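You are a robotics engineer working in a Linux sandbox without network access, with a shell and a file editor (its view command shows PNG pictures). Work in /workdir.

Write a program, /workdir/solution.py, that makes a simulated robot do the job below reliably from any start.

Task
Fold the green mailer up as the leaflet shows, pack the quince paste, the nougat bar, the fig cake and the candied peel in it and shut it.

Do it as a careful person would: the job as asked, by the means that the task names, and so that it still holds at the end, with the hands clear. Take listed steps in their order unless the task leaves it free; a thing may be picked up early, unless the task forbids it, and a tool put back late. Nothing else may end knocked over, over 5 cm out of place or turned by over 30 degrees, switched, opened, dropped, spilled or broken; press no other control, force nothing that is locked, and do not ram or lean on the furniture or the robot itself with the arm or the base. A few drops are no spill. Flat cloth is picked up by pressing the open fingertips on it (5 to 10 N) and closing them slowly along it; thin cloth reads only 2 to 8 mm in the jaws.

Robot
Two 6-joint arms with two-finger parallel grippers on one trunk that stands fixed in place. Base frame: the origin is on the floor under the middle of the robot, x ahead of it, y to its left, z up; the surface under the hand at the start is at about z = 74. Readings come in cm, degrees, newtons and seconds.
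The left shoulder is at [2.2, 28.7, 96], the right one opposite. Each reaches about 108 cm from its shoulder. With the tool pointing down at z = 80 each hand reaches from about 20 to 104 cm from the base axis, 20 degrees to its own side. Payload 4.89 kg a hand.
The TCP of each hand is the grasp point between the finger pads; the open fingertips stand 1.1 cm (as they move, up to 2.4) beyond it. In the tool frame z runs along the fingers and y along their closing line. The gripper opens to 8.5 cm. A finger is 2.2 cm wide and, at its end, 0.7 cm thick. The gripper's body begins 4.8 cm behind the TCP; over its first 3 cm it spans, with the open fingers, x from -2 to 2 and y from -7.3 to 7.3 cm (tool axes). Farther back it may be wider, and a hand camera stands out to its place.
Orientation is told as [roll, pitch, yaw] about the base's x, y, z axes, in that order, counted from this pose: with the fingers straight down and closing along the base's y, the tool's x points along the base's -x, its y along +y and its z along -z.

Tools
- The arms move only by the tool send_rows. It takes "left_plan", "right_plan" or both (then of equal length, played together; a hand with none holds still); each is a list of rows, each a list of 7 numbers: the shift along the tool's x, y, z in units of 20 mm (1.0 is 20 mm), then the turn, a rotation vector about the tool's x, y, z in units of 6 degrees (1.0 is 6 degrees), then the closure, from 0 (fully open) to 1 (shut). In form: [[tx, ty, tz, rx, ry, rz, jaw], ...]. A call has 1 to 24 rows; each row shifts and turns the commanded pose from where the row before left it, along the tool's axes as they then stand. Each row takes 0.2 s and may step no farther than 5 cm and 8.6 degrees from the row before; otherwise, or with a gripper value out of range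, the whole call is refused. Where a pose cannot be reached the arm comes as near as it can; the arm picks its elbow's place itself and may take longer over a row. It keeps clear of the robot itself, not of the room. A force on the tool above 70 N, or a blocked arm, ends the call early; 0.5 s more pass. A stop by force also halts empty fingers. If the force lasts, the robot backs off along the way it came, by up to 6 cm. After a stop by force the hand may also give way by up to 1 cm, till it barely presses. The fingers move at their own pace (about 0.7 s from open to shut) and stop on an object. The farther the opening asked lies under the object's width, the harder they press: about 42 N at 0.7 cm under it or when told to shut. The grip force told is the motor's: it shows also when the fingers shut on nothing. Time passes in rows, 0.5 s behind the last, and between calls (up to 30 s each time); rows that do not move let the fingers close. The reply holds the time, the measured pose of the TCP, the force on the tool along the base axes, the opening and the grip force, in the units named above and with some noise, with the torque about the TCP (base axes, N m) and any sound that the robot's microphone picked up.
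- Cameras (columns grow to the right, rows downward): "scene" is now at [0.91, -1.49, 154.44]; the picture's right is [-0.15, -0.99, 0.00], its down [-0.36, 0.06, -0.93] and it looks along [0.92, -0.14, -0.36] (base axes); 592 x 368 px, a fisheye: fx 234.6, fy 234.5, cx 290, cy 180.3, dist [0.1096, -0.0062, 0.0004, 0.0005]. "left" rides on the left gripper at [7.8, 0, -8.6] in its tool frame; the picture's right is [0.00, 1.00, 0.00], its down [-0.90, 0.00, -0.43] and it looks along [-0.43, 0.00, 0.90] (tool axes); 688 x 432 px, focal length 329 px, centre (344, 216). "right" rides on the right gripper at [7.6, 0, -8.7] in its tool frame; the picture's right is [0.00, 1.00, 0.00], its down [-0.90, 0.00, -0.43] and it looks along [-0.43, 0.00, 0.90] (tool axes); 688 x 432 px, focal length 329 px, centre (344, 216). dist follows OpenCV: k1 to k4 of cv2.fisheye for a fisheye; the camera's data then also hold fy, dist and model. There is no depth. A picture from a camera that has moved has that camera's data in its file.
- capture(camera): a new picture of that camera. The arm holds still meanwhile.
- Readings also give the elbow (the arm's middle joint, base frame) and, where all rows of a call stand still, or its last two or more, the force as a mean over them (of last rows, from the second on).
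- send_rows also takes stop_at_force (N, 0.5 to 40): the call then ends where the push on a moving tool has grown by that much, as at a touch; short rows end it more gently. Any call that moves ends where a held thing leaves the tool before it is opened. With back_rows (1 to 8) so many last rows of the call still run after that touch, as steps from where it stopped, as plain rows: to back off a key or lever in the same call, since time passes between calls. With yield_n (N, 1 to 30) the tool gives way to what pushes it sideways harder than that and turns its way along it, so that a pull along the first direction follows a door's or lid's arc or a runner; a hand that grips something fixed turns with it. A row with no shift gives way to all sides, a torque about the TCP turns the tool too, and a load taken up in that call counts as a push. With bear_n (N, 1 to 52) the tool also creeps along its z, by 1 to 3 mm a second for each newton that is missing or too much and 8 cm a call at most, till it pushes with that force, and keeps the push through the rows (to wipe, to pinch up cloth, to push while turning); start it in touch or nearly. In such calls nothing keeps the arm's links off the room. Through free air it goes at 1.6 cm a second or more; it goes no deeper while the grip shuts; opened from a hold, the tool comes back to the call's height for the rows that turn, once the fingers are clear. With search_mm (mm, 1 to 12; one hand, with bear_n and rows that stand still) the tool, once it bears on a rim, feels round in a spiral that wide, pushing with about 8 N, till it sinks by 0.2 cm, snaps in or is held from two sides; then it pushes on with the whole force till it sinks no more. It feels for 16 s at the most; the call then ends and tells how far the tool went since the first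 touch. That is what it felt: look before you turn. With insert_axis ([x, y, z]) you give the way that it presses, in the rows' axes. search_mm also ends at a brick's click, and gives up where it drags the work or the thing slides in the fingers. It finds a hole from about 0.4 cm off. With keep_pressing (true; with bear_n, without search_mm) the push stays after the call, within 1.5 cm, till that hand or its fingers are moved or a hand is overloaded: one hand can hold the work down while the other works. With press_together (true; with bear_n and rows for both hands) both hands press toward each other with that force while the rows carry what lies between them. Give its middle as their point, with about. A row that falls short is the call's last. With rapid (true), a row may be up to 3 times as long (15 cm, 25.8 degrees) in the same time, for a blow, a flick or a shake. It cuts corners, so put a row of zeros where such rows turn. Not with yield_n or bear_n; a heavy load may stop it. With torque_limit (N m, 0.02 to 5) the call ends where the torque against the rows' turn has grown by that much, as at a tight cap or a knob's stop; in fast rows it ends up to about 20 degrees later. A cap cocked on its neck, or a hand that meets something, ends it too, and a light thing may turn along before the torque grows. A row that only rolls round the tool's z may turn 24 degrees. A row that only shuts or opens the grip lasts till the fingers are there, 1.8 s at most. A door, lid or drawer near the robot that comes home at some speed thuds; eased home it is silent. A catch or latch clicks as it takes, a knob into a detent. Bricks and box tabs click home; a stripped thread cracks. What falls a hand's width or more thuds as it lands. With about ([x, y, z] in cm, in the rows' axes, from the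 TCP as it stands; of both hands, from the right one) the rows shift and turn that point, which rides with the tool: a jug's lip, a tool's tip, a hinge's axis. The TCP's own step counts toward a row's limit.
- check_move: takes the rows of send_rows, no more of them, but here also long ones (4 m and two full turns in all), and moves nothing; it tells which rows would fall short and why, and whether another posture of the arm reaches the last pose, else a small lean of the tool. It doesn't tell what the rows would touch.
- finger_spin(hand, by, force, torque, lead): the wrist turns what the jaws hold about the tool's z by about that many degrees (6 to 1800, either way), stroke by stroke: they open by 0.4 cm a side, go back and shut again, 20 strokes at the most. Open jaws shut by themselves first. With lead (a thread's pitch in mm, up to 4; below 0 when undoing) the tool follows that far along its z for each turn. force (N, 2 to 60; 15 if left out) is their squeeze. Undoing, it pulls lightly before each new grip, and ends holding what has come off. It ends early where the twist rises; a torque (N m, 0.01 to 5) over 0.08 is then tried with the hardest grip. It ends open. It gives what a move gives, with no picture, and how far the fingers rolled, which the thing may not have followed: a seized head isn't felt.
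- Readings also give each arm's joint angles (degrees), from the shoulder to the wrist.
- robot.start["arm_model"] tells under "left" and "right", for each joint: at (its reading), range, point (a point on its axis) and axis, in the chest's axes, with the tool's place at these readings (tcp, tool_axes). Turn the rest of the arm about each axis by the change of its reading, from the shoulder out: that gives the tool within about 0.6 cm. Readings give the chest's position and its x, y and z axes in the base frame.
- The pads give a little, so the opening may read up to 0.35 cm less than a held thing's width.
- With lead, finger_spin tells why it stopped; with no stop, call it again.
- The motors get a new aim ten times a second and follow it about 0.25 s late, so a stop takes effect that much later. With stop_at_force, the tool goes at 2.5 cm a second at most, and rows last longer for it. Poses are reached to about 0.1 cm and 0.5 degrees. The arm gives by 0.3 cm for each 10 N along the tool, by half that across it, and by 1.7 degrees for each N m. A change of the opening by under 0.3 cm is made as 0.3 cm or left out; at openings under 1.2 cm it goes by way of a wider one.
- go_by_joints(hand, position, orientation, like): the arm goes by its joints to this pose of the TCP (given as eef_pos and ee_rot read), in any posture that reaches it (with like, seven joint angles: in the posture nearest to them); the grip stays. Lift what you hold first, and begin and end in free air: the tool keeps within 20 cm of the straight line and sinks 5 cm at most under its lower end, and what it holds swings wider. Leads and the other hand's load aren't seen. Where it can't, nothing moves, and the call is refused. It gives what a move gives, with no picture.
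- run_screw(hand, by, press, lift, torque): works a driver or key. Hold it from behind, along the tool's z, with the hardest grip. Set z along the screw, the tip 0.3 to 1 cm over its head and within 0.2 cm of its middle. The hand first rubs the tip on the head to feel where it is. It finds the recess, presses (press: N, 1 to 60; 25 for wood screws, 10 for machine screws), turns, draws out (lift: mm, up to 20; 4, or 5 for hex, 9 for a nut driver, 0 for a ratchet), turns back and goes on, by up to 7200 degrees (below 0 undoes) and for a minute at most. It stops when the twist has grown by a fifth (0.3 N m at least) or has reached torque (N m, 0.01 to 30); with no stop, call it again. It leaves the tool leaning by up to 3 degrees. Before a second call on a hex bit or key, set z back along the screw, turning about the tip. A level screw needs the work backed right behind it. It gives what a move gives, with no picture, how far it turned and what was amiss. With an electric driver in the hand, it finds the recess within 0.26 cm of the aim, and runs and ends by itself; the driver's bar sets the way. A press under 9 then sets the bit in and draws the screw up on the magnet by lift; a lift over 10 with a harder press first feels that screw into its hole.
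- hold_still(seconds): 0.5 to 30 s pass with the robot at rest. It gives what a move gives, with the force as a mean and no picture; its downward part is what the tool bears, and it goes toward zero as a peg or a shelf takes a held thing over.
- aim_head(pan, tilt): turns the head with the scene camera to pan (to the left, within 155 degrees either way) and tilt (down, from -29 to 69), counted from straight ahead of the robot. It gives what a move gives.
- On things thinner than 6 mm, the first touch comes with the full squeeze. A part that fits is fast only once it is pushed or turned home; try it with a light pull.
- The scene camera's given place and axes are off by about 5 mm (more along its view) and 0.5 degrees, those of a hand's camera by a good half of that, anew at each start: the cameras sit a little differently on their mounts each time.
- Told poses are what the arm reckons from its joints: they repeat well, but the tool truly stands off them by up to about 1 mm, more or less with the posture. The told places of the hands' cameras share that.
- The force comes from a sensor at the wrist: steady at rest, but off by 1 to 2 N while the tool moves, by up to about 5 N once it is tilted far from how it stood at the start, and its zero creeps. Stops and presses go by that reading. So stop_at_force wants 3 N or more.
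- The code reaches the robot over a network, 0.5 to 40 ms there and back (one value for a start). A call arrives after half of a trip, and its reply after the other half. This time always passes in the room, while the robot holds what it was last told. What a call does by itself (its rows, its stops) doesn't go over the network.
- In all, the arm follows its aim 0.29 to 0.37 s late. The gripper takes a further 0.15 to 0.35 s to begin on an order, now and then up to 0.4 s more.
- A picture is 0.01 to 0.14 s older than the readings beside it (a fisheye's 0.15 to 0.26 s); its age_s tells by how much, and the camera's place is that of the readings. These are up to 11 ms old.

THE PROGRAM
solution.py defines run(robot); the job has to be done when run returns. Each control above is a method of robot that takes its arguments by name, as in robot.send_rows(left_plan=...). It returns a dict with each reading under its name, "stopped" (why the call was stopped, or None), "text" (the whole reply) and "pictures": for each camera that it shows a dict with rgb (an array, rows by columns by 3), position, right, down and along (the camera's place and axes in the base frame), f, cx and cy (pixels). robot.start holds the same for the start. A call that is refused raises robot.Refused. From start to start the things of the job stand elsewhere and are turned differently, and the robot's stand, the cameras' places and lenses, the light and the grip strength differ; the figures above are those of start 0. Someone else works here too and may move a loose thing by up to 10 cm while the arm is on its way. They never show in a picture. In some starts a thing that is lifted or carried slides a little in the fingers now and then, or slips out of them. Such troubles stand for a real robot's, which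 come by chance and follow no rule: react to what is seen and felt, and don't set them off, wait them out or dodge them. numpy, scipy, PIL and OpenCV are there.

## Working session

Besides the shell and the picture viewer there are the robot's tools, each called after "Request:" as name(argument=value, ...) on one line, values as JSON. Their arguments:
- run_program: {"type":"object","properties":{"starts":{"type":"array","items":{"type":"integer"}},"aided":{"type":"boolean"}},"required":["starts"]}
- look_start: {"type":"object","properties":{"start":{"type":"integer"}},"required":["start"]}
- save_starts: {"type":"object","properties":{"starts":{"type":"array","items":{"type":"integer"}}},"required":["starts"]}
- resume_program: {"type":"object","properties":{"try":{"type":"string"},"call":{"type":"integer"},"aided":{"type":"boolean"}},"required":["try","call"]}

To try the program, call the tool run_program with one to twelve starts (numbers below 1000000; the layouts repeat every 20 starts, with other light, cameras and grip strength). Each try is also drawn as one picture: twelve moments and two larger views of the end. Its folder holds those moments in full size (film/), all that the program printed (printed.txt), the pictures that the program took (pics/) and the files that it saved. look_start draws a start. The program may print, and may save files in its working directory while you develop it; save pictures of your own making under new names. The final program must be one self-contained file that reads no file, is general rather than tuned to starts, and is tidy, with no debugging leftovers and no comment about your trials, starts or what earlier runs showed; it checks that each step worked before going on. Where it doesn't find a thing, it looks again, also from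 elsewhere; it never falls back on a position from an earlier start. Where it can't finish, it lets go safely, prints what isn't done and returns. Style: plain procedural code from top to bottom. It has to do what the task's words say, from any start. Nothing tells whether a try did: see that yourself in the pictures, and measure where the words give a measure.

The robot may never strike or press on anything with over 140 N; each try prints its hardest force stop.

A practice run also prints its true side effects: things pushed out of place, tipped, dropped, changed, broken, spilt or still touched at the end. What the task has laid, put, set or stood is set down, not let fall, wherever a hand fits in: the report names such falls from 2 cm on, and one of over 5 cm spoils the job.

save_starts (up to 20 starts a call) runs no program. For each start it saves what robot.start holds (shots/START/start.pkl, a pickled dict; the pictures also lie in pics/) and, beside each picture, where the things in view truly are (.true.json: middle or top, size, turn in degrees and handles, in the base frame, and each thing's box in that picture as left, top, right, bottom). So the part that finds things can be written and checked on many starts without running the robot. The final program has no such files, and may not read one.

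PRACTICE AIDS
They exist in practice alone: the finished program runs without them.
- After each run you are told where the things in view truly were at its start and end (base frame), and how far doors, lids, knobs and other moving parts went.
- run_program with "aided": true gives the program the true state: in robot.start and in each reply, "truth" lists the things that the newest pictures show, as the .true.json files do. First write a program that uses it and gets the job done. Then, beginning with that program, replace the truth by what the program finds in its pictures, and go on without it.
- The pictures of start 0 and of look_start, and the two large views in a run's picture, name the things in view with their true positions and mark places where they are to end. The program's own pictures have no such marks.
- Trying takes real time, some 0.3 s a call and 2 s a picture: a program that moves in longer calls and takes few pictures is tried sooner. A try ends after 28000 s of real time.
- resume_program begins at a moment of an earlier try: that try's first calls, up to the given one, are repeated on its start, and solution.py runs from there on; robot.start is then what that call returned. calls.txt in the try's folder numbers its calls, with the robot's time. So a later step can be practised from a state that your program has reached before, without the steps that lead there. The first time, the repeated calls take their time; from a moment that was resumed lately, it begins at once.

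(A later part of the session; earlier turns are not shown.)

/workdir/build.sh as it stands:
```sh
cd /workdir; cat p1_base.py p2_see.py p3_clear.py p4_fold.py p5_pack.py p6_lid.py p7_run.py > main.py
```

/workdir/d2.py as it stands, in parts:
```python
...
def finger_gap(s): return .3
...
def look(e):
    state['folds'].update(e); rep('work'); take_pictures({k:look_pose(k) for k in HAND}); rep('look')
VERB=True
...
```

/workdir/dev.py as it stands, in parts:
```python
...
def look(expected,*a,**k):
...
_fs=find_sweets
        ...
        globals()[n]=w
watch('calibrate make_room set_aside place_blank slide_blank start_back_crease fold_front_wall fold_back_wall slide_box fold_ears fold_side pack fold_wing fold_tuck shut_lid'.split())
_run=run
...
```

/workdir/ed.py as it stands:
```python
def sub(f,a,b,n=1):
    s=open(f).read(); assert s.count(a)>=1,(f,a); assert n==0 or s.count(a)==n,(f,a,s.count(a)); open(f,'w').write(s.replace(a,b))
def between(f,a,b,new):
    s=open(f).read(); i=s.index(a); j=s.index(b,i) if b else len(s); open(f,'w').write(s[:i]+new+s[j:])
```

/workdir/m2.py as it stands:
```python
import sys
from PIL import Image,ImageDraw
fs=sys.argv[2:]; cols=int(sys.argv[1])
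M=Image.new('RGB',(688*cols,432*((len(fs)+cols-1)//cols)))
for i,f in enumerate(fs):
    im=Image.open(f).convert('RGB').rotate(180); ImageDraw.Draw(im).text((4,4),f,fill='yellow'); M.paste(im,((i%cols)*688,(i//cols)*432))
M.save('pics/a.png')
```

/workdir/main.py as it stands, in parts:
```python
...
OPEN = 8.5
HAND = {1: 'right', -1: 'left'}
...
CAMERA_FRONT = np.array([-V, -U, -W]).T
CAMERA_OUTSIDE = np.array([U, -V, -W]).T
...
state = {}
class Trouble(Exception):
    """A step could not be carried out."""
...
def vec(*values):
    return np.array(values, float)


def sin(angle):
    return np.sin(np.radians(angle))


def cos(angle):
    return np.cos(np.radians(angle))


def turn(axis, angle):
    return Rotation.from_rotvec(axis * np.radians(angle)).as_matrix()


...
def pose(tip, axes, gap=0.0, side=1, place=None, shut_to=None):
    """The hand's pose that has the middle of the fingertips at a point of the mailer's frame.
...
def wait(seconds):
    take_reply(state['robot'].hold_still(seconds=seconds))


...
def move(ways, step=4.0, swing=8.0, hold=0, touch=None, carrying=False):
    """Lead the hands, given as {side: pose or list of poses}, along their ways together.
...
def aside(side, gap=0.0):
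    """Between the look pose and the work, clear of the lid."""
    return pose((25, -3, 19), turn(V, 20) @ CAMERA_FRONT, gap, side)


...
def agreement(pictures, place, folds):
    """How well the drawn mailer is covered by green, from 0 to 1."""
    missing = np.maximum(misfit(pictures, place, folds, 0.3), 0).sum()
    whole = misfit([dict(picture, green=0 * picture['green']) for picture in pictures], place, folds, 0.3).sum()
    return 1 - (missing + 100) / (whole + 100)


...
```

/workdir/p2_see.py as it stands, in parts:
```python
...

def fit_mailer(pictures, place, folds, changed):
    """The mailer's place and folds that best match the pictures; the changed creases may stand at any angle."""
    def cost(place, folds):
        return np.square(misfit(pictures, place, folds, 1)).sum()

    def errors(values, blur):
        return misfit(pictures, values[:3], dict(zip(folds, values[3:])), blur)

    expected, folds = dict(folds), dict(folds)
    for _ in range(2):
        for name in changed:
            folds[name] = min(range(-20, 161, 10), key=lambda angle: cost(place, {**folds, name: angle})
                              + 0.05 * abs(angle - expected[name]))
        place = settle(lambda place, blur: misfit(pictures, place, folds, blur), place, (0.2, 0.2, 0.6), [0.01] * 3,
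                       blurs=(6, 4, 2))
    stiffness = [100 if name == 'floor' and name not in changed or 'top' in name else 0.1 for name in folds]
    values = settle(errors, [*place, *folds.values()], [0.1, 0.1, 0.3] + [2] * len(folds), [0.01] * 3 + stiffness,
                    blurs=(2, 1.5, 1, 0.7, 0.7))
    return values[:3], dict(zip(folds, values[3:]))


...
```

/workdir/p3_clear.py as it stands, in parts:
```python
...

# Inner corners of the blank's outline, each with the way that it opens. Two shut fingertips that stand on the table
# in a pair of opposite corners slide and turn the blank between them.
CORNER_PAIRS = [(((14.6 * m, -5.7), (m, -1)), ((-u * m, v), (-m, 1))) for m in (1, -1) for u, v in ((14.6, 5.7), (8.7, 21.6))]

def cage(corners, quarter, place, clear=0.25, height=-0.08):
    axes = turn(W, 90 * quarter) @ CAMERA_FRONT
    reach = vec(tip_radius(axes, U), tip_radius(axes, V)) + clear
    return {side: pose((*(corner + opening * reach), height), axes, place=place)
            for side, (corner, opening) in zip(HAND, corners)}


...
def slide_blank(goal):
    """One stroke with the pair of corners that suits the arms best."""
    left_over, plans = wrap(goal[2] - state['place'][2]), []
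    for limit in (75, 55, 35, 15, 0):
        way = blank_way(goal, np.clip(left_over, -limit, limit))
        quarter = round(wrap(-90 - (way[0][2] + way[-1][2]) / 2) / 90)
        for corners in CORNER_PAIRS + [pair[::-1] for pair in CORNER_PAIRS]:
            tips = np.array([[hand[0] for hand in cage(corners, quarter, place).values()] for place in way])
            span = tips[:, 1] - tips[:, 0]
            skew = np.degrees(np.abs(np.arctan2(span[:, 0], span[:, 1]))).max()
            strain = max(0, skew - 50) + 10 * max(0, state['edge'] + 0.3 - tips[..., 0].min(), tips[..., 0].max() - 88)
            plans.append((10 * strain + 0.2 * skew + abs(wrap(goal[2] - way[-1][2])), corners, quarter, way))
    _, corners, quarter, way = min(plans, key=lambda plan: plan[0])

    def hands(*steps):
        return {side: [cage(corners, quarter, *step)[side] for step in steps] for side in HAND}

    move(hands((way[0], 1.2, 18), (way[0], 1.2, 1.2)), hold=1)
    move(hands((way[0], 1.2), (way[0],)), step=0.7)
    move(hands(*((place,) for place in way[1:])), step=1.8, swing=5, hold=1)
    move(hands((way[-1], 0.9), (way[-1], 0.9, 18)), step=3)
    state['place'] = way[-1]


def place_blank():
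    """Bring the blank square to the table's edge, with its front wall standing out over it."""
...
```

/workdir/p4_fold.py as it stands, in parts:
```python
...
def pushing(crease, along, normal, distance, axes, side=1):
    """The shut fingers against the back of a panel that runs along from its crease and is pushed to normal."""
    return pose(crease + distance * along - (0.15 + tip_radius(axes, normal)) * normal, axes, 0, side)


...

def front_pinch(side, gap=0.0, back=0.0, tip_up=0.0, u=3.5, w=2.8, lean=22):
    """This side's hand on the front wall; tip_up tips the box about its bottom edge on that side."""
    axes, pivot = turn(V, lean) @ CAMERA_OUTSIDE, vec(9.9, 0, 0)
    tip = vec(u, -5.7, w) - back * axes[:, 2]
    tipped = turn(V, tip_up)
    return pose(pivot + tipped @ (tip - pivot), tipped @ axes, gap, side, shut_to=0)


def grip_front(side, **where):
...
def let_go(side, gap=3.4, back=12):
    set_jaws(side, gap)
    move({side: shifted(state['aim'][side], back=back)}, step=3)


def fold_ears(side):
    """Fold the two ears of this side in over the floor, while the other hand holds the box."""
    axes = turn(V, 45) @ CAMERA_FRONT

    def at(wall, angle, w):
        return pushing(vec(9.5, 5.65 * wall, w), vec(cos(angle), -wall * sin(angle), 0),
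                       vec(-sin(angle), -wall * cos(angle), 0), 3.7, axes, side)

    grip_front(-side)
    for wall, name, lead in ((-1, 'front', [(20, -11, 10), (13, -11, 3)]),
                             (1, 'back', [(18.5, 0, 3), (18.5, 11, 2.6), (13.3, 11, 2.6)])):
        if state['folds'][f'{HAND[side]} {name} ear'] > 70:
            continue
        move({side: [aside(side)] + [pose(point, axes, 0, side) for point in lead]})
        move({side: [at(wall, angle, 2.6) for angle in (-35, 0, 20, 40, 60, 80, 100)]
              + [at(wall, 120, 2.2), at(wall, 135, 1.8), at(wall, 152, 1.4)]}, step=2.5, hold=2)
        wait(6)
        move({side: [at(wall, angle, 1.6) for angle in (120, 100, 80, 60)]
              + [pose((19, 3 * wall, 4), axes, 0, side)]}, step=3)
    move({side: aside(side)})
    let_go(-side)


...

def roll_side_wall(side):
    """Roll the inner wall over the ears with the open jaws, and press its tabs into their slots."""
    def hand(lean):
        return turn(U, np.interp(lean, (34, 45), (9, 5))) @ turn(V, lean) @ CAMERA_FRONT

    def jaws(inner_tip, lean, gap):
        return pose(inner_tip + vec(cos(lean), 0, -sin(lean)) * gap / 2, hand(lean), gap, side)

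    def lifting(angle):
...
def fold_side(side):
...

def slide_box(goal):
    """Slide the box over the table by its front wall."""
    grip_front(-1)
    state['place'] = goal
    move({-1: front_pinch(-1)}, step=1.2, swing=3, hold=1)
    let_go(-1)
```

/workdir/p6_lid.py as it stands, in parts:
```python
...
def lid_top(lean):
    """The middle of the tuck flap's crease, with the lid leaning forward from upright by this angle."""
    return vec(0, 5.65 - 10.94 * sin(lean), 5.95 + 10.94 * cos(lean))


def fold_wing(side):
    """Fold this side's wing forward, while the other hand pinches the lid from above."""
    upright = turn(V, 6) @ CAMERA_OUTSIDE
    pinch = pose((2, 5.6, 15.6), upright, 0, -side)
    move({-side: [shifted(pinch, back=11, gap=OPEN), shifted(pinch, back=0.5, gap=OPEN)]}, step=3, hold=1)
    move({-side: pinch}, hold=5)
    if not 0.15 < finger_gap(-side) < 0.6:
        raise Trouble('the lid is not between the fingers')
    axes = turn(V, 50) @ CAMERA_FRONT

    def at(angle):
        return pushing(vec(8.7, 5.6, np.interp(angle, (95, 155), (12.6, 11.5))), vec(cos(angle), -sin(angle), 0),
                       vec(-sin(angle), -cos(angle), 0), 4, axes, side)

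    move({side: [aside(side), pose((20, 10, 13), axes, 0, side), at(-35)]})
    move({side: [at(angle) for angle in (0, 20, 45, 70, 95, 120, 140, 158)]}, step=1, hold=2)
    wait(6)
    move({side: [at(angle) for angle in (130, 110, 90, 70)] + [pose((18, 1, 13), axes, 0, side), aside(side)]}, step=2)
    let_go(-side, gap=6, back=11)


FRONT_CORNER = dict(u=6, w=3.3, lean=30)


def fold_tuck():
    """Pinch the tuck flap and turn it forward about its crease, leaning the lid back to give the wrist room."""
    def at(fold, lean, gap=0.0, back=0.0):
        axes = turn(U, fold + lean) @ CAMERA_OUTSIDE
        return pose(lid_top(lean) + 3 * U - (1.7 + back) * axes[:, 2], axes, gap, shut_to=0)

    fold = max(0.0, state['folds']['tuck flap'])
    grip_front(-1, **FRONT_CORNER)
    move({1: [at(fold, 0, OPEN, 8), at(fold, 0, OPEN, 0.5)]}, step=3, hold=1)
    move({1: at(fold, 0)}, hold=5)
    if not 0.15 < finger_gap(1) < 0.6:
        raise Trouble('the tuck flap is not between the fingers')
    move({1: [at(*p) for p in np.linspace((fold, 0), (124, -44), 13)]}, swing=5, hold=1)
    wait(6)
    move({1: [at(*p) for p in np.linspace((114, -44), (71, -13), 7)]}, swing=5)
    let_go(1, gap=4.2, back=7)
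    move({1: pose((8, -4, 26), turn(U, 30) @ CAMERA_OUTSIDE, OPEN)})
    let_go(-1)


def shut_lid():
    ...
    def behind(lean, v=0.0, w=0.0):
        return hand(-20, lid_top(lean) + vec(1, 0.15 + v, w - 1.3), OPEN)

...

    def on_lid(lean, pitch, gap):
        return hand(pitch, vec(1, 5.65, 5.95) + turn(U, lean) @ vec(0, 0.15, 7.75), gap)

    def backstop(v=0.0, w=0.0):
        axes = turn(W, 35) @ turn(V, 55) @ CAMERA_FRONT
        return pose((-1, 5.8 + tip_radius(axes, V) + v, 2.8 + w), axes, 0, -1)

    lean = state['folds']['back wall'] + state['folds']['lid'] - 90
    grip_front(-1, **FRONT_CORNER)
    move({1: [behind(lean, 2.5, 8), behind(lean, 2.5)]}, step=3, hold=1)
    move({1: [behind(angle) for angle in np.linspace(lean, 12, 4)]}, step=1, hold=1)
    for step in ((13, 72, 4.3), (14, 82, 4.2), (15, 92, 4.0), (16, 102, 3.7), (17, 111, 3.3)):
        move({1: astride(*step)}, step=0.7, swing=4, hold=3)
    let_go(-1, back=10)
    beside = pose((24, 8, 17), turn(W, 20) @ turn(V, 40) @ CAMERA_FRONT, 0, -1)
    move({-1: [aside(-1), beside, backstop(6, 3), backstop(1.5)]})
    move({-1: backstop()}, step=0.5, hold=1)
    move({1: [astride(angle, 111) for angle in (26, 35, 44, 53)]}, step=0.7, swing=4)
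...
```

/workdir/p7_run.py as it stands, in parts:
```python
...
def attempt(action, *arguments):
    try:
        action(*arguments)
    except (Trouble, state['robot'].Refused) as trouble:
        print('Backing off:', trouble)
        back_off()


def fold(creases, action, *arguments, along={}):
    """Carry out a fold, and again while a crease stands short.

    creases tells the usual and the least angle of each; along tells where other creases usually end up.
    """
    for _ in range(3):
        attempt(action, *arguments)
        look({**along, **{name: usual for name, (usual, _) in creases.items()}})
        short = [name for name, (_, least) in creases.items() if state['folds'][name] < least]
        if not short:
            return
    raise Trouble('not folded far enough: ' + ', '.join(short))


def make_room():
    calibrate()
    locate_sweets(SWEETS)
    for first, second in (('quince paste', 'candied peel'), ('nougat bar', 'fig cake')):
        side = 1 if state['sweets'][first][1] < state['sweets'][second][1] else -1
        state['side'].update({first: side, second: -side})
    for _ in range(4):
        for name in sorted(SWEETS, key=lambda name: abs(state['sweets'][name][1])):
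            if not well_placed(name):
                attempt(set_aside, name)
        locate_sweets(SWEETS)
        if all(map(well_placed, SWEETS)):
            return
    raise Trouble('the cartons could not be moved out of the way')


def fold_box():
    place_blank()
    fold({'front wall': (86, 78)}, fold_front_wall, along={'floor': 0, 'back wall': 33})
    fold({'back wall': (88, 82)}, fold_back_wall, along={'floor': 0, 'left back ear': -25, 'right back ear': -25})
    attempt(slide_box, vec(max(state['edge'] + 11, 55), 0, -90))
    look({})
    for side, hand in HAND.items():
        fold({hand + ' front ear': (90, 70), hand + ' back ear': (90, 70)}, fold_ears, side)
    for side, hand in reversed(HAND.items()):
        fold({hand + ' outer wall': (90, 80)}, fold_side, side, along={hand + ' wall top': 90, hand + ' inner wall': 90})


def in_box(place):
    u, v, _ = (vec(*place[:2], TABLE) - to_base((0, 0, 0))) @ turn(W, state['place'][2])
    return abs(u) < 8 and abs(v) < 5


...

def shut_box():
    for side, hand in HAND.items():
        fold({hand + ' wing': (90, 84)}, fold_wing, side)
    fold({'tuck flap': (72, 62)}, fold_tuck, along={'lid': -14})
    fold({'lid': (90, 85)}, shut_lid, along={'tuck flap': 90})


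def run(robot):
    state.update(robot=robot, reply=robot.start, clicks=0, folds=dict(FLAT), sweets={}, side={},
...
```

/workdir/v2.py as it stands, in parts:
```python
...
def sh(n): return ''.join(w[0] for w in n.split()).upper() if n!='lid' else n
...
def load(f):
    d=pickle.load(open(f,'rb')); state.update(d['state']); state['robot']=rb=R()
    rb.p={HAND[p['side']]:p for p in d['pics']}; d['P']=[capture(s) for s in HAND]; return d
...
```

```bash
cd /workdir && f(){ awk -v a=$2 -v b=$3 '{n=substr($1,2)+0; if(n>=a&&n<=b)print}' runs/$1/trace.txt | sed -e 's/<fold_side:[0-9]*//; s/<fold_box:[0-9]*//; s/<place_blank:[0-9]*//; s/roll_side_wall/roll/' | cut -c1-135; }; f 045_start11 58 97;  python3 m2.py 2 runs/045_start11/pics/{083_left,082_right,094_left,093_right}.png
```

```text
#58 [86] take_pictures:413<over_blank:426 |l 18.1 4.6 31.0 F 0 -0 0 g8.53/0 |r -17.7 8.4 31.0 F 0 -0 0 g8.53/0
#61 [91] slide_blank:595 |l 16.6 -8.0 1.2 F -0 -1 1 g0.00/32 |r -10.7 23.9 1.2 F -0 0 -0 g0.00/34
#62 [92] slide_blank:596 |l 15.7 -7.1 -0.0 F 1 -2 3 g0.00/32 |r -9.7 23.0 -0.0 F -2 1 3 g0.00/34
#63 [97] slide_blank:597 |l 22.1 17.8 -0.0 F 1 -1 3 g0.00/32 |r -13.5 1.2 0.3 F -1 5 11 g0.00/32
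#64 [100] slide_blank:598 |l 23.0 18.3 18.0 F -0 -1 -0 g0.00/32 |r -14.2 0.8 17.9 F -0 0 -0 g0.00/33
#65 [105] take_pictures:413<over_blank:426 |l 4.7 -13.0 31.0 F -1 0 0 g8.48/0 |r -0.8 22.6 31.0 F -0 -0 -0 g8.53/0
#68 [110] slide_blank:595 |l -16.9 -7.7 1.1 F -0 0 0 g0.00/34 |r 11.0 23.6 1.1 F 0 -0 -0 g0.00/33
#69 [112] slide_blank:596 |l -16.0 -6.8 -0.0 F -2 -2 3 g0.00/34 |r 10.1 22.7 0.0 F 2 1 2 g0.00/34
#70 [113] slide_blank:597 |l -12.3 -11.3 -0.0 F 1 -0 3 g0.00/34 |r 6.1 23.4 0.0 F 0 1 1 g0.00/34 stopped in row 6 (right hand): the for
#71 [115] back_off:956 |l -12.5 -11.3 -0.0 F -2 -3 1 g1.51/0 |r 6.1 23.6 0.0 F 2 3 2 g1.51/0
#72 [117] back_off:957 |l -12.5 -11.3 6.9 F -2 -3 -0 g1.49/0 |r 6.0 23.5 6.9 F 2 3 -1 g1.51/0
#73 [119] back_off:958 |l -12.4 -11.2 23.5 F -2 -2 -0 g1.51/0 |r 6.1 23.5 23.5 F 2 3 -0 g1.51/0
#74 [122] take_pictures:413<over_blank:426 |l 6.2 -12.4 30.9 F -1 -0 -0 g8.53/0 |r -2.3 22.4 31.0 F 0 -0 -0 g8.53/0
#77 [127] slide_blank:595 |l 16.9 -7.6 1.1 F -0 0 1 g0.00/34 |r -11.1 23.4 1.3 F 0 -0 -0 g0.00/34
#78 [129] slide_blank:596 |l 15.9 -6.6 -0.0 F 2 -2 5 g0.00/33 |r -10.1 22.5 -0.0 F -0 1 1 g0.00/34
#79 [132] slide_blank:597 |l 22.7 -2.1 -0.0 F -1 -2 3 g0.00/33 |r -10.0 19.2 -0.0 F 1 1 0 g0.00/34
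#80 [134] slide_blank:598 |l 23.6 -2.6 17.9 F -0 -0 0 g0.00/33 |r -10.7 19.8 17.9 F 0 0 -1 g0.00/33
#81 [138] take_pictures:413<over_blank:426 |l -0.8 -13.5 31.0 F -0 0 -0 g8.53/0 |r 4.9 22.1 30.9 F -0 -0 0 g8.53/0
#84 [143] slide_blank:595 |l -16.9 -7.4 1.2 F -0 0 1 g0.00/34 |r 10.9 23.5 1.0 F 1 0 0 g0.00/34
#85 [144] slide_blank:596 |l -16.0 -6.4 -0.0 F -2 -1 3 g0.00/34 |r 10.0 22.6 -0.0 F 3 2 6 g0.00/34
#86 [146] slide_blank:597 |l -9.2 -12.7 0.0 F -1 -0 1 g0.00/34 |r 0.5 24.9 -0.0 F -0 2 2 g0.00/33 stopped in row 9 (right hand): the fo
#87 [149] back_off:956 |l -9.3 -12.6 0.2 F 0 -1 5 g1.49/0 |r 0.6 25.0 0.0 F 1 3 1 g1.49/0
#88 [151] back_off:957 |l -9.4 -12.6 6.9 F 0 0 0 g1.49/0 |r 0.5 24.9 7.0 F 0 0 -1 g1.49/0
#89 [152] back_off:958 |l -9.3 -12.6 23.5 F -0 1 -1 g1.49/0 |r 0.5 24.9 23.5 F 1 1 -0 g1.49/0
#90 [157] take_pictures:413<over_blank:426 |l -0.5 -13.7 31.0 F -1 -0 0 g8.53/0 |r 4.3 22.0 31.0 F -0 0 -0 g8.53/0
#93 [163] slide_blank:595 |l -16.7 -7.7 1.2 F -0 -0 0 g0.00/34 |r 16.5 8.0 1.2 F 1 -0 0 g0.00/30
#94 [164] slide_blank:595 |l -16.7 -7.7 1.2 F -0 -0 1 g0.00/34 |r 16.5 8.0 1.2 F 1 0 0 g0.00/30
#95 [165] slide_blank:596 |l -15.6 -7.1 -0.0 F -1 -1 3 g0.00/34 |r 15.6 7.1 0.0 F 1 1 1 g0.00/30
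#96 [170] slide_blank:597 |l 7.5 -19.0 -0.0 F -3 0 4 g0.00/34 |r 13.2 14.9 -0.0 F -1 2 2 g0.00/31
#97 [173] slide_blank:598 |l 7.7 -20.0 17.9 F -0 0 -0 g0.00/34 |r 13.1 15.8 18.0 F 0 -0 -0 g0.00/30
```

View /workdir/pics/a.png

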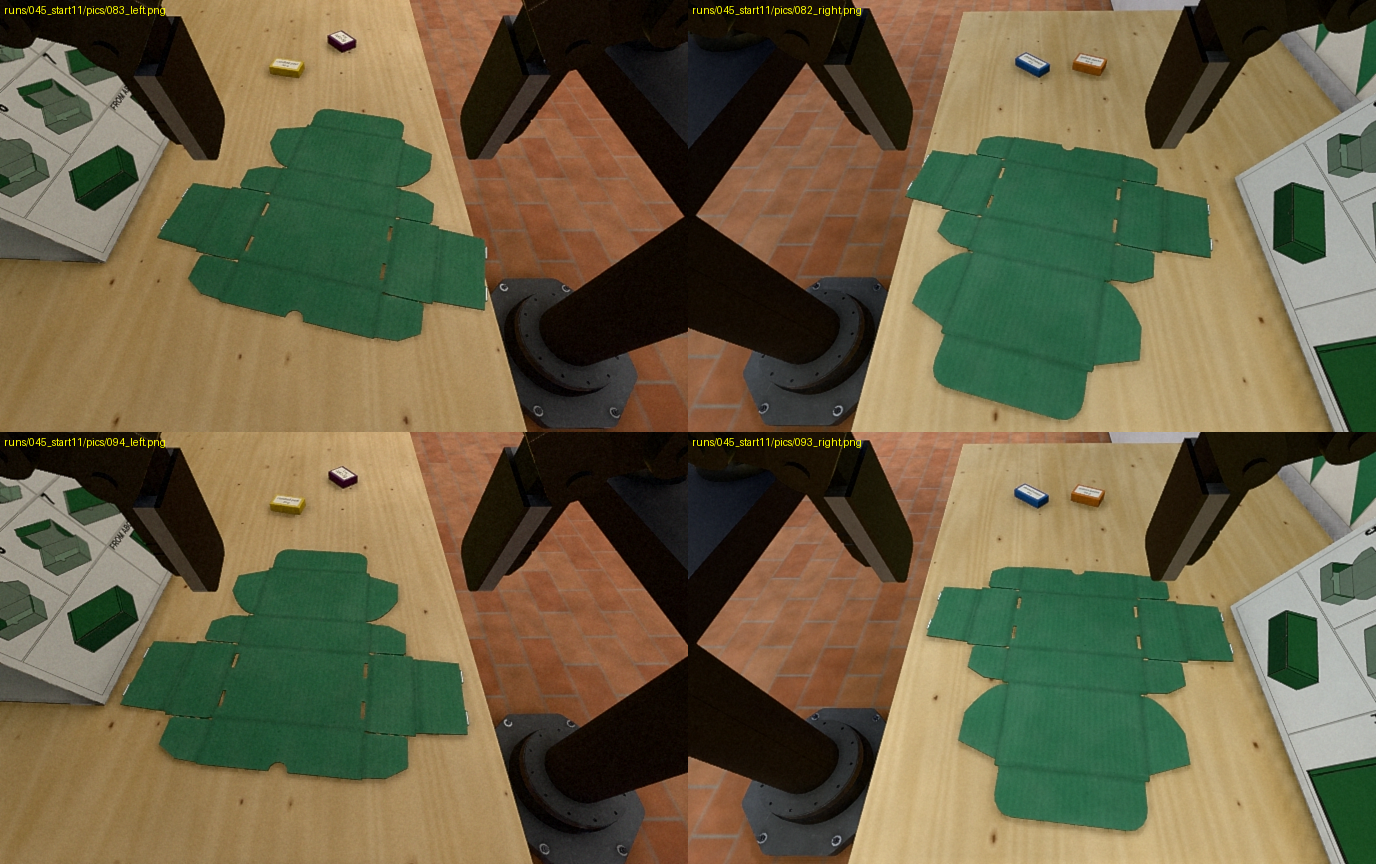

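```bash
cd /workdir && python3 - <<'E'
from ed import *
sub('p3_clear.py','clear=0.25, height=-0.08','clear=0.25, height=0.1')
sub('p3_clear.py','step=1.8, swing=5, hold=1','step=1.2, swing=4, hold=1')
sub('p3_clear.py','Two shut fingertips that stand on the table\n# in','Two shut fingertips just over the table\n# in')
between('p4_fold.py','def slide_box(goal):',None,'''def slide_box(goal):
    """Slide the box over the table by its front wall."""
    grip_front(-1)
    state['place'] = goal
    move({-1: front_pinch(-1)}, step=1.2, swing=3, hold=1)
    let_go(-1)


def lid_lean():
    """How far the lid leans forward from upright."""
    return state['folds']['back wall'] + state['folds']['lid'] - 90


def lid_pinch(side, wall, lean, gap=0.0, back=0.0):
    """This side's hand on the top of the lid, with the back wall at this angle and the lid leaning forward by lean."""
    axes = turn(U, lean) @ turn(V, 6) @ CAMERA_OUTSIDE
    tip = vec(2, 5.65 + 5.8 * cos(wall), 0.15 + 5.8 * sin(wall)) + turn(U, lean) @ W * 9.65
    return pose(tip - back * axes[:, 2], axes, gap, side, shut_to=0)


def grip_lid(side):
    wall, lean = state['folds']['back wall'], lid_lean()
    move({side: [lid_pinch(side, wall, lean, OPEN, back) for back in (11, 0.5)]}, step=3, hold=1)
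    move({side: lid_pinch(side, wall, lean)}, hold=5)
    if not 0.15 < finger_gap(side) < 0.6:
        raise Trouble('the lid is not between the fingers')


def lean_lid_back():
    """Bend the lid back at its own crease, so that its wings stand clear of the side flaps and of the hands."""
    start = state['folds']['back wall'], lid_lean()
    grip_front(-1, **FRONT_CORNER)
    grip_lid(1)
    move({1: [lid_pinch(1, *step) for step in np.linspace(start, (122, -17), 6)]}, step=0.7, swing=4, hold=1)
    wait(5)
    move({1: [lid_pinch(1, wall, -17) for wall in (112, 102, 92)]}, step=0.7)
    let_go(1, gap=6, back=11)
    let_go(-1)


''')
sub('p6_lid.py','''FRONT_CORNER = dict(u=6, w=3.3, lean=30)


''','')
sub('p4_fold.py','def front_pinch(','''FRONT_CORNER = dict(u=6, w=3.3, lean=30)


def front_pinch(''')
sub('p4_fold.py',"""while the other hand holds the box.\"\"\"
    axes = turn(V, 45) @ CAMERA_FRONT""","""while the other hand holds the box.\"\"\"
    axes = turn(V, 54) @ CAMERA_FRONT""")
sub('p4_fold.py',"at(wall, 135, 1.8), at(wall, 152, 1.4)]","at(wall, 135, 1.9), at(wall, 152, 1.6)]")
sub('p4_fold.py',"at(wall, angle, 1.6) for angle in (120, 100, 80, 60)","at(wall, angle, 1.8) for angle in (120, 100, 80, 60)")
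between('p6_lid.py','def fold_wing(side):','def fold_tuck','''def fold_wing(side):
    """Fold this side's wing forward, while the other hand pinches the lid from above."""
    tilt = turn(U, lid_lean())
    axes = tilt @ turn(V, 50) @ CAMERA_FRONT
    hinge = vec(8.7, 5.6 + 5.8 * cos(state['folds']['back wall']), 5.95)

    def at(angle):
        return pushing(hinge + tilt @ W * np.interp(angle, (95, 155), (6.65, 5.55)), tilt @ vec(cos(angle), -sin(angle), 0),
                       tilt @ vec(-sin(angle), -cos(angle), 0), 4, axes, side)

    def beside(behind):
        return pose(hinge + tilt @ vec(10.5, behind, 7), axes, 0, side)

    grip_lid(-side)
    move({side: [aside(side), beside(4.4), at(-35)]})
    move({side: [at(angle) for angle in (0, 20, 45, 70, 95, 120, 140, 158)]}, step=1, hold=2)
    wait(6)
    move({side: [at(angle) for angle in (130, 110, 90, 70)] + [beside(-4.6), aside(side)]}, step=2)
    let_go(-side, gap=6, back=11)


''')
sub('p6_lid.py',"""    fold = max(0.0, state['folds']['tuck flap'])
""","""    start = max(0.0, state['folds']['tuck flap']), lid_lean()
""")
sub('p6_lid.py',"[at(fold, 0, OPEN, 8), at(fold, 0, OPEN, 0.5)]","[at(*start, OPEN, 8), at(*start, OPEN, 0.5)]")
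sub('p6_lid.py',"move({1: at(fold, 0)}, hold=5)","move({1: at(*start)}, hold=5)")
sub('p6_lid.py',"np.linspace((fold, 0), (124, -44), 13)","np.linspace(start, (124, -44), 13)")
sub('p6_lid.py',"(71, -13), 7)","(71, -18), 7)")
sub('p6_lid.py',"lean = state['folds']['back wall'] + state['folds']['lid'] - 90","lean = lid_lean()")
sub('p2_see.py',"""            folds[name] = min(range(-20, 161, 10), key=lambda angle: cost(place, {**folds, name: angle})
                              + 0.05 * abs(angle - expected[name]))
""","""            folds.update(min(guesses(name), key=lambda guess: cost(place, {**folds, **guess})
                             + 0.05 * abs(guess[name] - expected[name])))
""")
sub('p2_see.py',"def fit_mailer(",'''def guesses(name):
    """The angles to try for a crease; the three creases of a side wall are tried together."""
    if 'outer wall' not in name:
        return [{name: angle} for angle in range(-40, 161, 10)]
    names = name, name.replace('outer wall', 'wall top'), name.replace('outer', 'inner')
    return [dict(zip(names, (outer, top, inner))) for outer in range(0, 91, 15)
            for top, inner in ((0, 0), (45, 10), (45, 40), (45, 75), (90, 90))]


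def fit_mailer(''')
between('p7_run.py','def fold(creases','def make_room','''def fold(creases, action, *arguments, along=()):
    """Carry out a fold, and again while a crease stands amiss.

    creases tells the least, the usual and the greatest angle of each; along tells where other creases usually end up.
    """
    for _ in range(3):
        attempt(action, *arguments)
        look(dict(along, **{name: usual for name, (_, usual, _) in creases.items()}))
        amiss = [name for name, (least, _, most) in creases.items() if not least < state['folds'][name] < most]
        if not amiss:
            return
    raise Trouble('not folded as it should be: ' + ', '.join(amiss))


''')
between('p7_run.py','def fold_box','def in_box','''def fold_box():
    place_blank()
    fold({'front wall': (76, 86, 120)}, fold_front_wall, along={'floor': 0, 'back wall': 33})
    fold({'back wall': (84, 92, 120)}, fold_back_wall, along={'floor': 0, 'left back ear': -25, 'right back ear': -25})
    attempt(slide_box, vec(max(state['edge'] + 11, 55), 0, -90))
    look({})
    fold({'lid': (-45, -20, -8)}, lean_lid_back)
    for side, hand in HAND.items():
        fold({hand + ' front ear': (70, 88, 120), hand + ' back ear': (70, 88, 120)}, fold_ears, side)
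    for side, hand in reversed(HAND.items()):
        fold({hand + ' outer wall': (80, 90, 100)}, fold_side, side)


''')
between('p7_run.py','def shut_box','def run','''def shut_box():
    for side, hand in HAND.items():
        fold({hand + ' wing': (84, 90, 130)}, fold_wing, side)
    fold({'tuck flap': (62, 72, 120)}, fold_tuck, along={'lid': -20})
    fold({'lid': (85, 90, 100)}, shut_lid, along={'tuck flap': 90})


''')
sub('dev.py','slide_box fold_ears','slide_box lean_lid_back fold_ears')
sub('d3.txt',"state['folds'].update(e); rep","state['folds'].update(e); state['folds'].update({k.replace('outer wall',x):90 for k in e if 'outer' in k for x in('wall top','inner wall')}); rep")
E
sh build.sh; python3 d2.py "exec(open('d3.txt').read())" 0 | tail -40; cat v2.py
```

```text
129 ['floor', 'back wall', 'front wall'] gap=2.5(cam-block) lim=32.5(l2) sing=52.7(l) tab=2.6(lcam)
     fold_back_wall 695 Bl=0.8(finger)
169 ['floor', 'left back ear', 'right back ear', 'back wall'] gap=12.3(finger-block) lim=41.6(r2) sing=45.0(r) tab=2.9(lcam)
     grip_front 719 Bl=1.9(finger)
182 [] gap=20.5(block-finger) lim=56.7(l2) sing=48.1(r) tab=8.9(lcam)
     grip_front 719 Bl=1.9(finger)
     let_go 729 Br=-3.0(w3)
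     set_jaws 188 Br=-2.8(w3)
     let_go 729 Br=-2.8(w3)
208 ['lid'] ERR=-89.5(r) gap=8.5(block-finger) lim=0.0(r1) sing=60.0(l) tab=-16.8(rw3)
     take_pictures 422 Br=-2.9(w3)
     grip_front 719 Bl=1.9(finger)
250 ['right front ear', 'right back ear'] ERR=-93.8(r) gap=9.1(finger-finger) lim=0.0(r1) sing=15.8(r) tab=-16.8(rw3)
     grip_front 719 Br=1.9(finger)
294 ['left front ear', 'left back ear'] ERR=-26.2(r) gap=9.1(finger-finger) lim=0.0(r1) sing=36.0(l) tab=2.8(lbody)
     grip_front 719 Br=1.9(finger)
363 ['left outer wall'] ERR=-32.5(r) gap=4.9(finger-block) lim=0.0(r1) sing=42.0(l) tab=3.3(lbody)
     grip_front 719 Bl=1.9(finger)
432 ['right outer wall'] ERR=-48.9(r) gap=2.4(w3-w1) lim=0.0(r1) sing=46.6(r) tab=3.3(rbody)
     grip_lid 848 Bl=-1.5(w3)
     let_go 729 Bl=1.1(w3)
551 ['right wing'] ERR=-89.2(l) gap=3.1(w3-fore) lim=0.0(l1) sing=33.3(r) tab=-16.8(lw3)
     take_pictures 422 Bl=1.9(w3)
     grip_lid 848 Br=1.8(finger)
582 ['left wing'] ERR=-126.7(l) gap=6.9(finger-finger) lim=0.0(l2) sing=7.6(l) tab=-16.7(lw3)
     grip_front 719 Bl=0.8(finger)
617 ['lid', 'tuck flap'] ERR=-137.1(l) gap=3.6(block-block) lim=0.0(l2) sing=39.0(r) tab=7.5(lcam)
     grip_front 719 Bl=0.8(finger)
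     shut_lid 976 Bl=0.8(cam)
     shut_lid 984 Bl=0.7(cam)
664 ['tuck flap', 'lid'] ERR=-137.1(l) gap=3.9(finger-finger) lim=0.0(l2) sing=32.6(l) tab=3.9(lbody)
669 end ERR=-125.9(l) gap=15.7(finger-w1) lim=0.0(l2) sing=52.0(l) tab=21.6(lbody)
exec(open('main.py').read())
import pickle,glob,time,sys
from PIL import Image
np.set_printoptions(precision=2,suppress=True,linewidth=200)
def sh(n): return ''.join(w[0] for w in n.split()).upper() if n!='lid' else n
class R:
    def capture(s,camera): return dict(pictures={camera:s.p[camera]})
def load(f):
    d=pickle.load(open(f,'rb')); state.update(d['state']); state['robot']=rb=R()
    rb.p={HAND[p['side']]:p for p in d['pics']}; d['P']=[capture(s) for s in HAND]; return d
def overlay(P,place,folds):
    out=[]
    for p in P[::-1]:
        a=(p['rgb']*(.7+.3*p['free'][...,None])).astype(np.uint8).copy()
        for o,n in folded_panels(place,folds): cv2.polylines(a,[np.round(project(p,o)*16).astype(np.int32)],True,(255,0,255),1,cv2.LINE_AA,4)
        out.append(a[::-1,::-1])
    return np.hstack(out)
```

```bash
cd /workdir && python3 - <<'E'
from ed import *
sub('p4_fold.py',"turn(U, lean) @ turn(V, 6) @ CAMERA_OUTSIDE","turn(U, lean) @ turn(V, 40) @ CAMERA_OUTSIDE")
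sub('p4_fold.py',"vec(2, 5.65 + 5.8","vec(5, 5.65 + 5.8")
sub('p4_fold.py',"for back in (11, 0.5)","for back in (9, 0.5)")
sub('p4_fold.py',"let_go(1, gap=6, back=11)","let_go(1, gap=6, back=9)")
sub('p6_lid.py',"let_go(-side, gap=6, back=11)","let_go(-side, gap=6, back=9)")
sub('p4_fold.py',"on the top of the lid","on the top corner of the lid")
E
sh build.sh; python3 d2.py "exec(open('d3.txt').read())" 0 | tail -32
```

```text
129 ['floor', 'back wall', 'front wall'] gap=2.5(cam-block) lim=32.5(l2) sing=52.7(l) tab=2.6(lcam)
     fold_back_wall 695 Bl=0.8(finger)
169 ['floor', 'left back ear', 'right back ear', 'back wall'] gap=12.3(finger-block) lim=41.6(r2) sing=45.0(r) tab=2.9(lcam)
     grip_front 719 Bl=1.9(finger)
182 [] gap=20.5(block-finger) lim=56.7(l2) sing=48.1(r) tab=8.9(lcam)
     grip_front 719 Bl=1.9(finger)
208 ['lid'] gap=12.4(block-finger) lim=53.7(r2) sing=48.7(r) tab=7.5(lcam)
     grip_front 719 Bl=1.9(finger)
249 ['right front ear', 'right back ear'] gap=9.1(finger-finger) lim=42.0(r2) sing=36.0(r) tab=2.8(rbody)
     grip_front 719 Br=1.9(finger)
293 ['left front ear', 'left back ear'] gap=9.1(finger-finger) lim=42.0(l2) sing=36.0(l) tab=2.8(lbody)
     grip_front 719 Br=1.9(finger)
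362 ['left outer wall'] gap=4.9(finger-block) lim=57.6(l2) sing=42.0(l) tab=3.3(lbody)
     grip_front 719 Bl=1.9(finger)
431 ['right outer wall'] gap=4.9(block-finger) lim=57.6(r2) sing=42.0(r) tab=3.3(rbody)
550 ['right wing'] gap=8.3(w3-block) lim=43.3(l2) sing=39.4(r) tab=5.8(rcam)
     grip_lid 848 Br=2.2(finger)
580 ['left wing'] gap=10.1(finger-finger) lim=51.8(r2) sing=39.4(l) tab=12.4(lbody)
     grip_front 719 Bl=0.8(finger)
     fold_tuck 933 Br=-2.3(w3)
     fold_tuck 934 Br=-0.1(w3)
     fold_tuck 937 Br=-0.2(w3)
614 ['lid', 'tuck flap'] ERR=-95.1(r) gap=3.6(block-block) lim=0.0(r3) sing=51.7(r) tab=-16.9(rw3)
     grip_front 719 Bl=0.8(finger)
     shut_lid 976 Bl=0.8(cam)
     shut_lid 984 Bl=0.7(cam)
662 ['tuck flap', 'lid'] ERR=-80.2(r) gap=2.0(elbow-w1) lim=0.0(r1) sing=16.7(r) tab=3.9(lbody)
666 end gap=15.7(finger-w1) lim=2.1(r3) sing=57.7(l) tab=21.6(lbody)
```

```bash
cd /workdir && cat > v3.py <<'E'
exec(open('v2.py').read())
for f in sys.argv[1:]:
    d=load(f); ex={k:v for k,v in d['expected'].items() if 'top' not in k and 'inner' not in k}
    t=time.time(); pl,fo=fit_mailer(d['P'],d['before']['place'],{**d['before']['folds'],**ex},ex)
    h=list(ex)[0].split()[0]
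    print(f[5:],f'{time.time()-t:.1f}s ag {agreement(d["P"],pl,fo):.2f}',' '.join(f"{sh(n)}={fo[n]:.0f}/{d['truth'].get(n.replace('wing','lid wing'),{}).get('now',-99):.0f}" for n in fo if h in n))
E
python3 v3.py runs/045_start2/s0{197,243,280,318}_look.pkl runs/045_start4/s0{190,234}_look.pkl runs/045_start11/s0{228,265,308,345}_look.pkl
```

```text
045_start2/s0197_look.pkl 0.9s ag 0.94 LFE=90/90 LBE=89/90 LOW=90/90 LWT=45/90 LIW=75/90 LW=-6/0
045_start2/s0243_look.pkl 0.9s ag 0.92 RFE=90/88 RBE=91/80 ROW=65/63 RWT=45/11 RIW=73/100 RW=64/80
045_start2/s0280_look.pkl 0.9s ag 0.93 RFE=90/88 RBE=89/80 ROW=54/52 RWT=45/32 RIW=74/84 RW=68/78
045_start2/s0318_look.pkl 0.9s ag 0.93 RFE=90/88 RBE=87/80 ROW=53/51 RWT=45/33 RIW=75/84 RW=78/88
045_start4/s0190_look.pkl 0.9s ag 0.93 LFE=90/90 LBE=89/90 LOW=90/90 LWT=90/93 LIW=90/86 LW=-4/0
045_start4/s0234_look.pkl 0.9s ag 0.89 RFE=93/90 RBE=92/86 ROW=91/90 RWT=90/71 RIW=90/10 RW=47/86
045_start11/s0228_look.pkl 1.1s ag 0.94 LFE=90/85 LBE=90/88 LOW=49/47 LWT=45/40 LIW=68/66 LW=9/13
045_start11/s0265_look.pkl 0.9s ag 0.94 LFE=85/85 LBE=90/88 LOW=50/49 LWT=45/40 LIW=73/70 LW=10/13
045_start11/s0308_look.pkl 0.9s ag 0.93 RFE=89/87 RBE=90/83 ROW=52/0 RWT=45/31 RIW=70/81 RW=49/52
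045_start11/s0345_look.pkl 0.9s ag 0.93 RFE=89/87 RBE=90/83 ROW=51/0 RWT=45/32 RIW=70/80 RW=50/64
```

```bash
cd /workdir && python3 - <<'E'
from ed import *
sub('p6_lid.py',"""        axes = turn(U, fold + lean) @ CAMERA_OUTSIDE
        return pose(lid_top(lean) + 3 * U - (1.7 + back) * axes[:, 2], axes, gap, shut_to=0)
""","""        flap = turn(U, fold + lean)
        axes = flap @ turn(V, 30) @ CAMERA_OUTSIDE
        return pose(lid_top(lean) + flap @ vec(3, 0, 1.9) - back * axes[:, 2], axes, gap, shut_to=0)
""")
sub('p6_lid.py',"[at(*start, OPEN, 8), at(*start, OPEN, 0.5)]","[at(*start, OPEN, 6), at(*start, OPEN, 0.5)]")
sub('p6_lid.py',"pose((8, -4, 26), turn(U, 30) @ CAMERA_OUTSIDE, OPEN)","pose((12, -4, 26), turn(U, 20) @ turn(V, 20) @ CAMERA_OUTSIDE, OPEN)")
sub('p2_see.py',"""    return [dict(zip(names, (outer, top, inner))) for outer in range(0, 91, 15)
            for top, inner in ((0, 0), (45, 10), (45, 40), (45, 75), (90, 90))]
""","""    sprung = [(outer, *rest) for outer in range(0, 76, 15) for rest in ((0, 0), (45, 10), (45, 40), (45, 75))]
    return [dict(zip(names, angles)) for angles in sprung + [(90, 90, 90)]]
""")
sub('p7_run.py',"""        fold({hand + ' outer wall': (80, 90, 100)}, fold_side, side)
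""","""        clicks = state['clicks']
        for _ in range(2):
            if state['clicks'] == clicks:
                fold({hand + ' outer wall': (82, 90, 100)}, fold_side, side)
""")
sub('d3.txt',"fold_box();","_fs=fold_side\ndef fold_side(s): _fs(s); state['clicks']+=2\nfold_box();")
E
sh build.sh; python3 d2.py "exec(open('d3.txt').read())" 0 | tail -10;python3 d2.py "exec(open('d3.txt').read())" 4 | grep -v grip_front; echo "exec(compile(open('/workdir/dev.py').read(),'dev.py','exec'))" > solution.py
```

```text
     shut_lid 974 Br=-2.6(w3)
     shut_lid 974 Br=-2.7(w3)
     set_jaws 188 Br=-2.7(w3)
     let_go 729 Br=-2.7(w3)
     shut_lid 977 Bl=0.8(cam) Br=-2.7(w3)
     shut_lid 978 Br=-2.7(w3)
     shut_lid 979 Br=-3.1(w3)
     shut_lid 985 Bl=0.7(cam)
662 ['tuck flap', 'lid'] ERR=-93.7(r) gap=3.9(finger-finger) lim=0.0(r3) sing=43.1(l) tab=-17.7(rw3)
666 end ERR=-86.8(r) gap=18.2(block-w1) lim=0.0(r2) sing=47.1(r) tab=21.6(lbody)
118 ['floor', 'back wall', 'front wall'] gap=2.5(cam-block) lim=19.7(r2) sing=52.1(l) tab=2.6(lcam)
     fold_back_wall 695 Bl=0.8(finger)
159 ['floor', 'left back ear', 'right back ear', 'back wall'] gap=12.3(finger-block) lim=22.7(r2) sing=45.0(r) tab=2.9(lcam)
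173 [] gap=20.5(block-finger) lim=29.4(l2) sing=48.9(r) tab=8.9(lcam)
198 ['lid'] gap=12.4(block-finger) lim=37.2(l2) sing=48.5(r) tab=7.5(lcam)
240 ['right front ear', 'right back ear'] gap=9.1(finger-finger) lim=21.5(r2) sing=36.0(r) tab=2.8(rbody)
284 ['left front ear', 'left back ear'] gap=9.1(finger-finger) lim=21.5(l2) sing=36.0(l) tab=2.8(lbody)
353 ['left outer wall'] gap=4.9(finger-block) lim=35.6(l2) sing=42.0(l) tab=3.3(lbody)
422 ['right outer wall'] gap=4.9(block-finger) lim=35.7(r2) sing=42.0(r) tab=3.3(rbody)
547 ['right wing'] gap=8.3(w3-block) lim=21.9(r2) sing=39.2(r) tab=5.8(rcam)
     grip_lid 848 Br=2.2(finger)
577 ['left wing'] gap=10.1(finger-finger) lim=44.6(l2) sing=39.2(l) tab=12.4(lbody)
612 ['lid', 'tuck flap'] gap=9.9(block-block) lim=22.9(r3) sing=51.7(r) tab=1.6(rw2)
     shut_lid 977 Bl=0.8(cam)
     shut_lid 985 Bl=0.7(cam)
659 ['tuck flap', 'lid'] gap=3.9(finger-finger) lim=37.2(l2) sing=42.3(l) tab=3.9(lbody)
663 end gap=19.7(finger-block) lim=45.6(r2) sing=58.3(l) tab=21.6(lbody)
```

```bash
cd /workdir && python3 - <<'E'
from ed import *
sub('p6_lid.py',"flap @ turn(V, 30) @ CAMERA_OUTSIDE","flap @ turn(V, 22) @ CAMERA_OUTSIDE")
sub('p6_lid.py',"flap @ vec(3, 0, 1.9)","flap @ vec(3, 0, 1.8)")
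sub('p6_lid.py',"return hand(-20, lid_top(lean) + vec(1, 0.15 + v, w - 1.3), OPEN)","return hand(np.interp(lean, (-20, 12), (0, -20)), lid_top(lean) + vec(1, 0.15 + v, w - 1.3), OPEN)")
sub('p6_lid.py',"behind(lean, 2.5, 8), behind(lean, 2.5)","behind(lean, 2, 7), behind(lean, 2)")
sub('p7_run.py',"state['edge'] + 11, 55","state['edge'] + 10, 55")
sub('d3.txt',"state['folds'].update(e);","state['folds'].update(e); state['folds']['lid']-=8*(e.get('lid',0)<0);")
E
sh build.sh; python3 d2.py "exec(open('d3.txt').read())" 0 | grep -v grip_front| tail -12;python3 d2.py "exec(open('d3.txt').read())" 4 | grep -v grip_front | tail -5
```

```text
182 [] gap=20.5(block-finger) lim=56.7(l2) sing=48.1(r) tab=8.9(lcam)
208 ['lid'] gap=12.4(block-finger) lim=55.8(l2) sing=48.7(r) tab=7.5(lcam)
249 ['right front ear', 'right back ear'] gap=9.1(finger-finger) lim=40.4(r2) sing=36.0(r) tab=2.8(rbody)
293 ['left front ear', 'left back ear'] gap=9.1(finger-finger) lim=40.4(l2) sing=36.0(l) tab=2.8(lbody)
362 ['left outer wall'] gap=4.9(finger-block) lim=55.8(l2) sing=42.0(l) tab=3.3(lbody)
431 ['right outer wall'] gap=4.9(block-finger) lim=55.8(r2) sing=42.0(r) tab=3.3(rbody)
550 ['right wing'] gap=8.3(w3-block) lim=37.9(l2) sing=39.1(r) tab=5.8(rcam)
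     grip_lid 848 Br=2.2(finger)
580 ['left wing'] gap=10.1(finger-finger) lim=37.9(r2) sing=39.1(l) tab=11.1(lbody)
615 ['lid', 'tuck flap'] ERR=-36.8(r) gap=8.4(block-block) lim=0.0(r2) sing=51.6(r) tab=4.0(rfore)
663 ['tuck flap', 'lid'] gap=3.9(finger-finger) lim=15.2(l2) sing=43.0(l) tab=3.9(lbody)
667 end gap=19.7(finger-block) lim=61.2(r2) sing=57.8(l) tab=21.6(lbody)
     grip_lid 848 Br=2.2(finger)
577 ['left wing'] gap=10.1(finger-finger) lim=44.6(l2) sing=38.9(l) tab=11.1(lbody)
612 ['lid', 'tuck flap'] gap=8.4(block-block) lim=24.6(r3) sing=51.6(r) tab=1.9(rw2)
660 ['tuck flap', 'lid'] gap=3.9(finger-finger) lim=37.2(l2) sing=42.3(l) tab=3.9(lbody)
664 end gap=19.7(finger-block) lim=45.6(r2) sing=58.3(l) tab=21.6(lbody)
```

```bash
cd /workdir && python3 - <<'E'
from ed import *
between('p6_lid.py','def fold_wing(side):','def fold_tuck','''def fold_wing(side):
    """Fold this side's wing forward, while the other hand sets the lid upright and holds it so."""
    axes = turn(V, 50) @ CAMERA_FRONT

    def at(angle):
        return pushing(vec(8.7, 5.6, np.interp(angle, (95, 155), (12.6, 11.5))), vec(cos(angle), -sin(angle), 0),
                       vec(-sin(angle), -cos(angle), 0), 4, axes, side)

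    grip_lid(-side)
    if lid_lean() < -10:
        move({-side: [lid_pinch(-side, 90, lean) for lean in (-10, 0, 10, 20, 28)]}, step=1, swing=4, hold=12)
    move({-side: lid_pinch(-side, 90, 0)}, step=1, swing=4)
    move({side: [aside(side), pose((20, 10, 13), axes, 0, side), at(-35)]})
    move({side: [at(angle) for angle in (0, 20, 45, 70, 95, 120, 140, 158)]}, step=1, hold=2)
    wait(6)
    move({side: [at(angle) for angle in (130, 110, 90, 70)] + [pose((18, 1, 13), axes, 0, side), aside(side)]}, step=2)
    let_go(-side, gap=6, back=9)


''')
sub('p7_run.py',"fold_wing, side)","fold_wing, side, along={'lid': 0})")
sub('p6_lid.py',"(71, -18), 7)","(71, -14), 7)")
sub('p7_run.py',"along={'lid': -20}","along={'lid': -14}")
sub('p6_lid.py',"flap @ turn(V, 22) @ CAMERA_OUTSIDE","flap @ turn(V, 10) @ CAMERA_OUTSIDE")
sub('p6_lid.py',"flap @ vec(3, 0, 1.8)","flap @ vec(3, 0, 1.7)")
sub('p6_lid.py',"[at(*start, OPEN, 6)","[at(*start, OPEN, 7)")
sub('d3.txt',"8*(e.get('lid',0)<0)","8*(e.get('lid',1)<=0)")
E
sh build.sh; python3 d2.py "exec(open('d3.txt').read())" 0 | grep -v grip_front| tail -6;python3 d2.py "exec(open('d3.txt').read())" 4 | grep -v grip_front | tail -5
```

```text
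588 ['lid', 'left wing'] gap=10.1(finger-finger) lim=61.2(r2) sing=40.0(l) tab=13.4(lbody)
622 ['lid', 'tuck flap'] gap=6.0(block-block) lim=40.6(r3) sing=51.9(r) tab=4.3(rfore)
     shut_lid 975 Bl=0.7(cam)
     shut_lid 983 Bl=0.6(cam)
670 ['tuck flap', 'lid'] gap=3.9(finger-finger) lim=15.2(l2) sing=43.0(l) tab=3.9(lbody)
674 end gap=19.7(finger-block) lim=61.2(r2) sing=57.8(l) tab=21.6(lbody)
619 ['lid', 'tuck flap'] gap=6.0(block-block) lim=29.0(r3) sing=51.9(r) tab=2.2(rw2)
     shut_lid 975 Bl=0.7(cam)
     shut_lid 983 Bl=0.6(cam)
667 ['tuck flap', 'lid'] gap=3.9(finger-finger) lim=37.2(l2) sing=42.3(l) tab=3.9(lbody)
671 end gap=19.7(finger-block) lim=45.6(r2) sing=58.3(l) tab=21.6(lbody)
```

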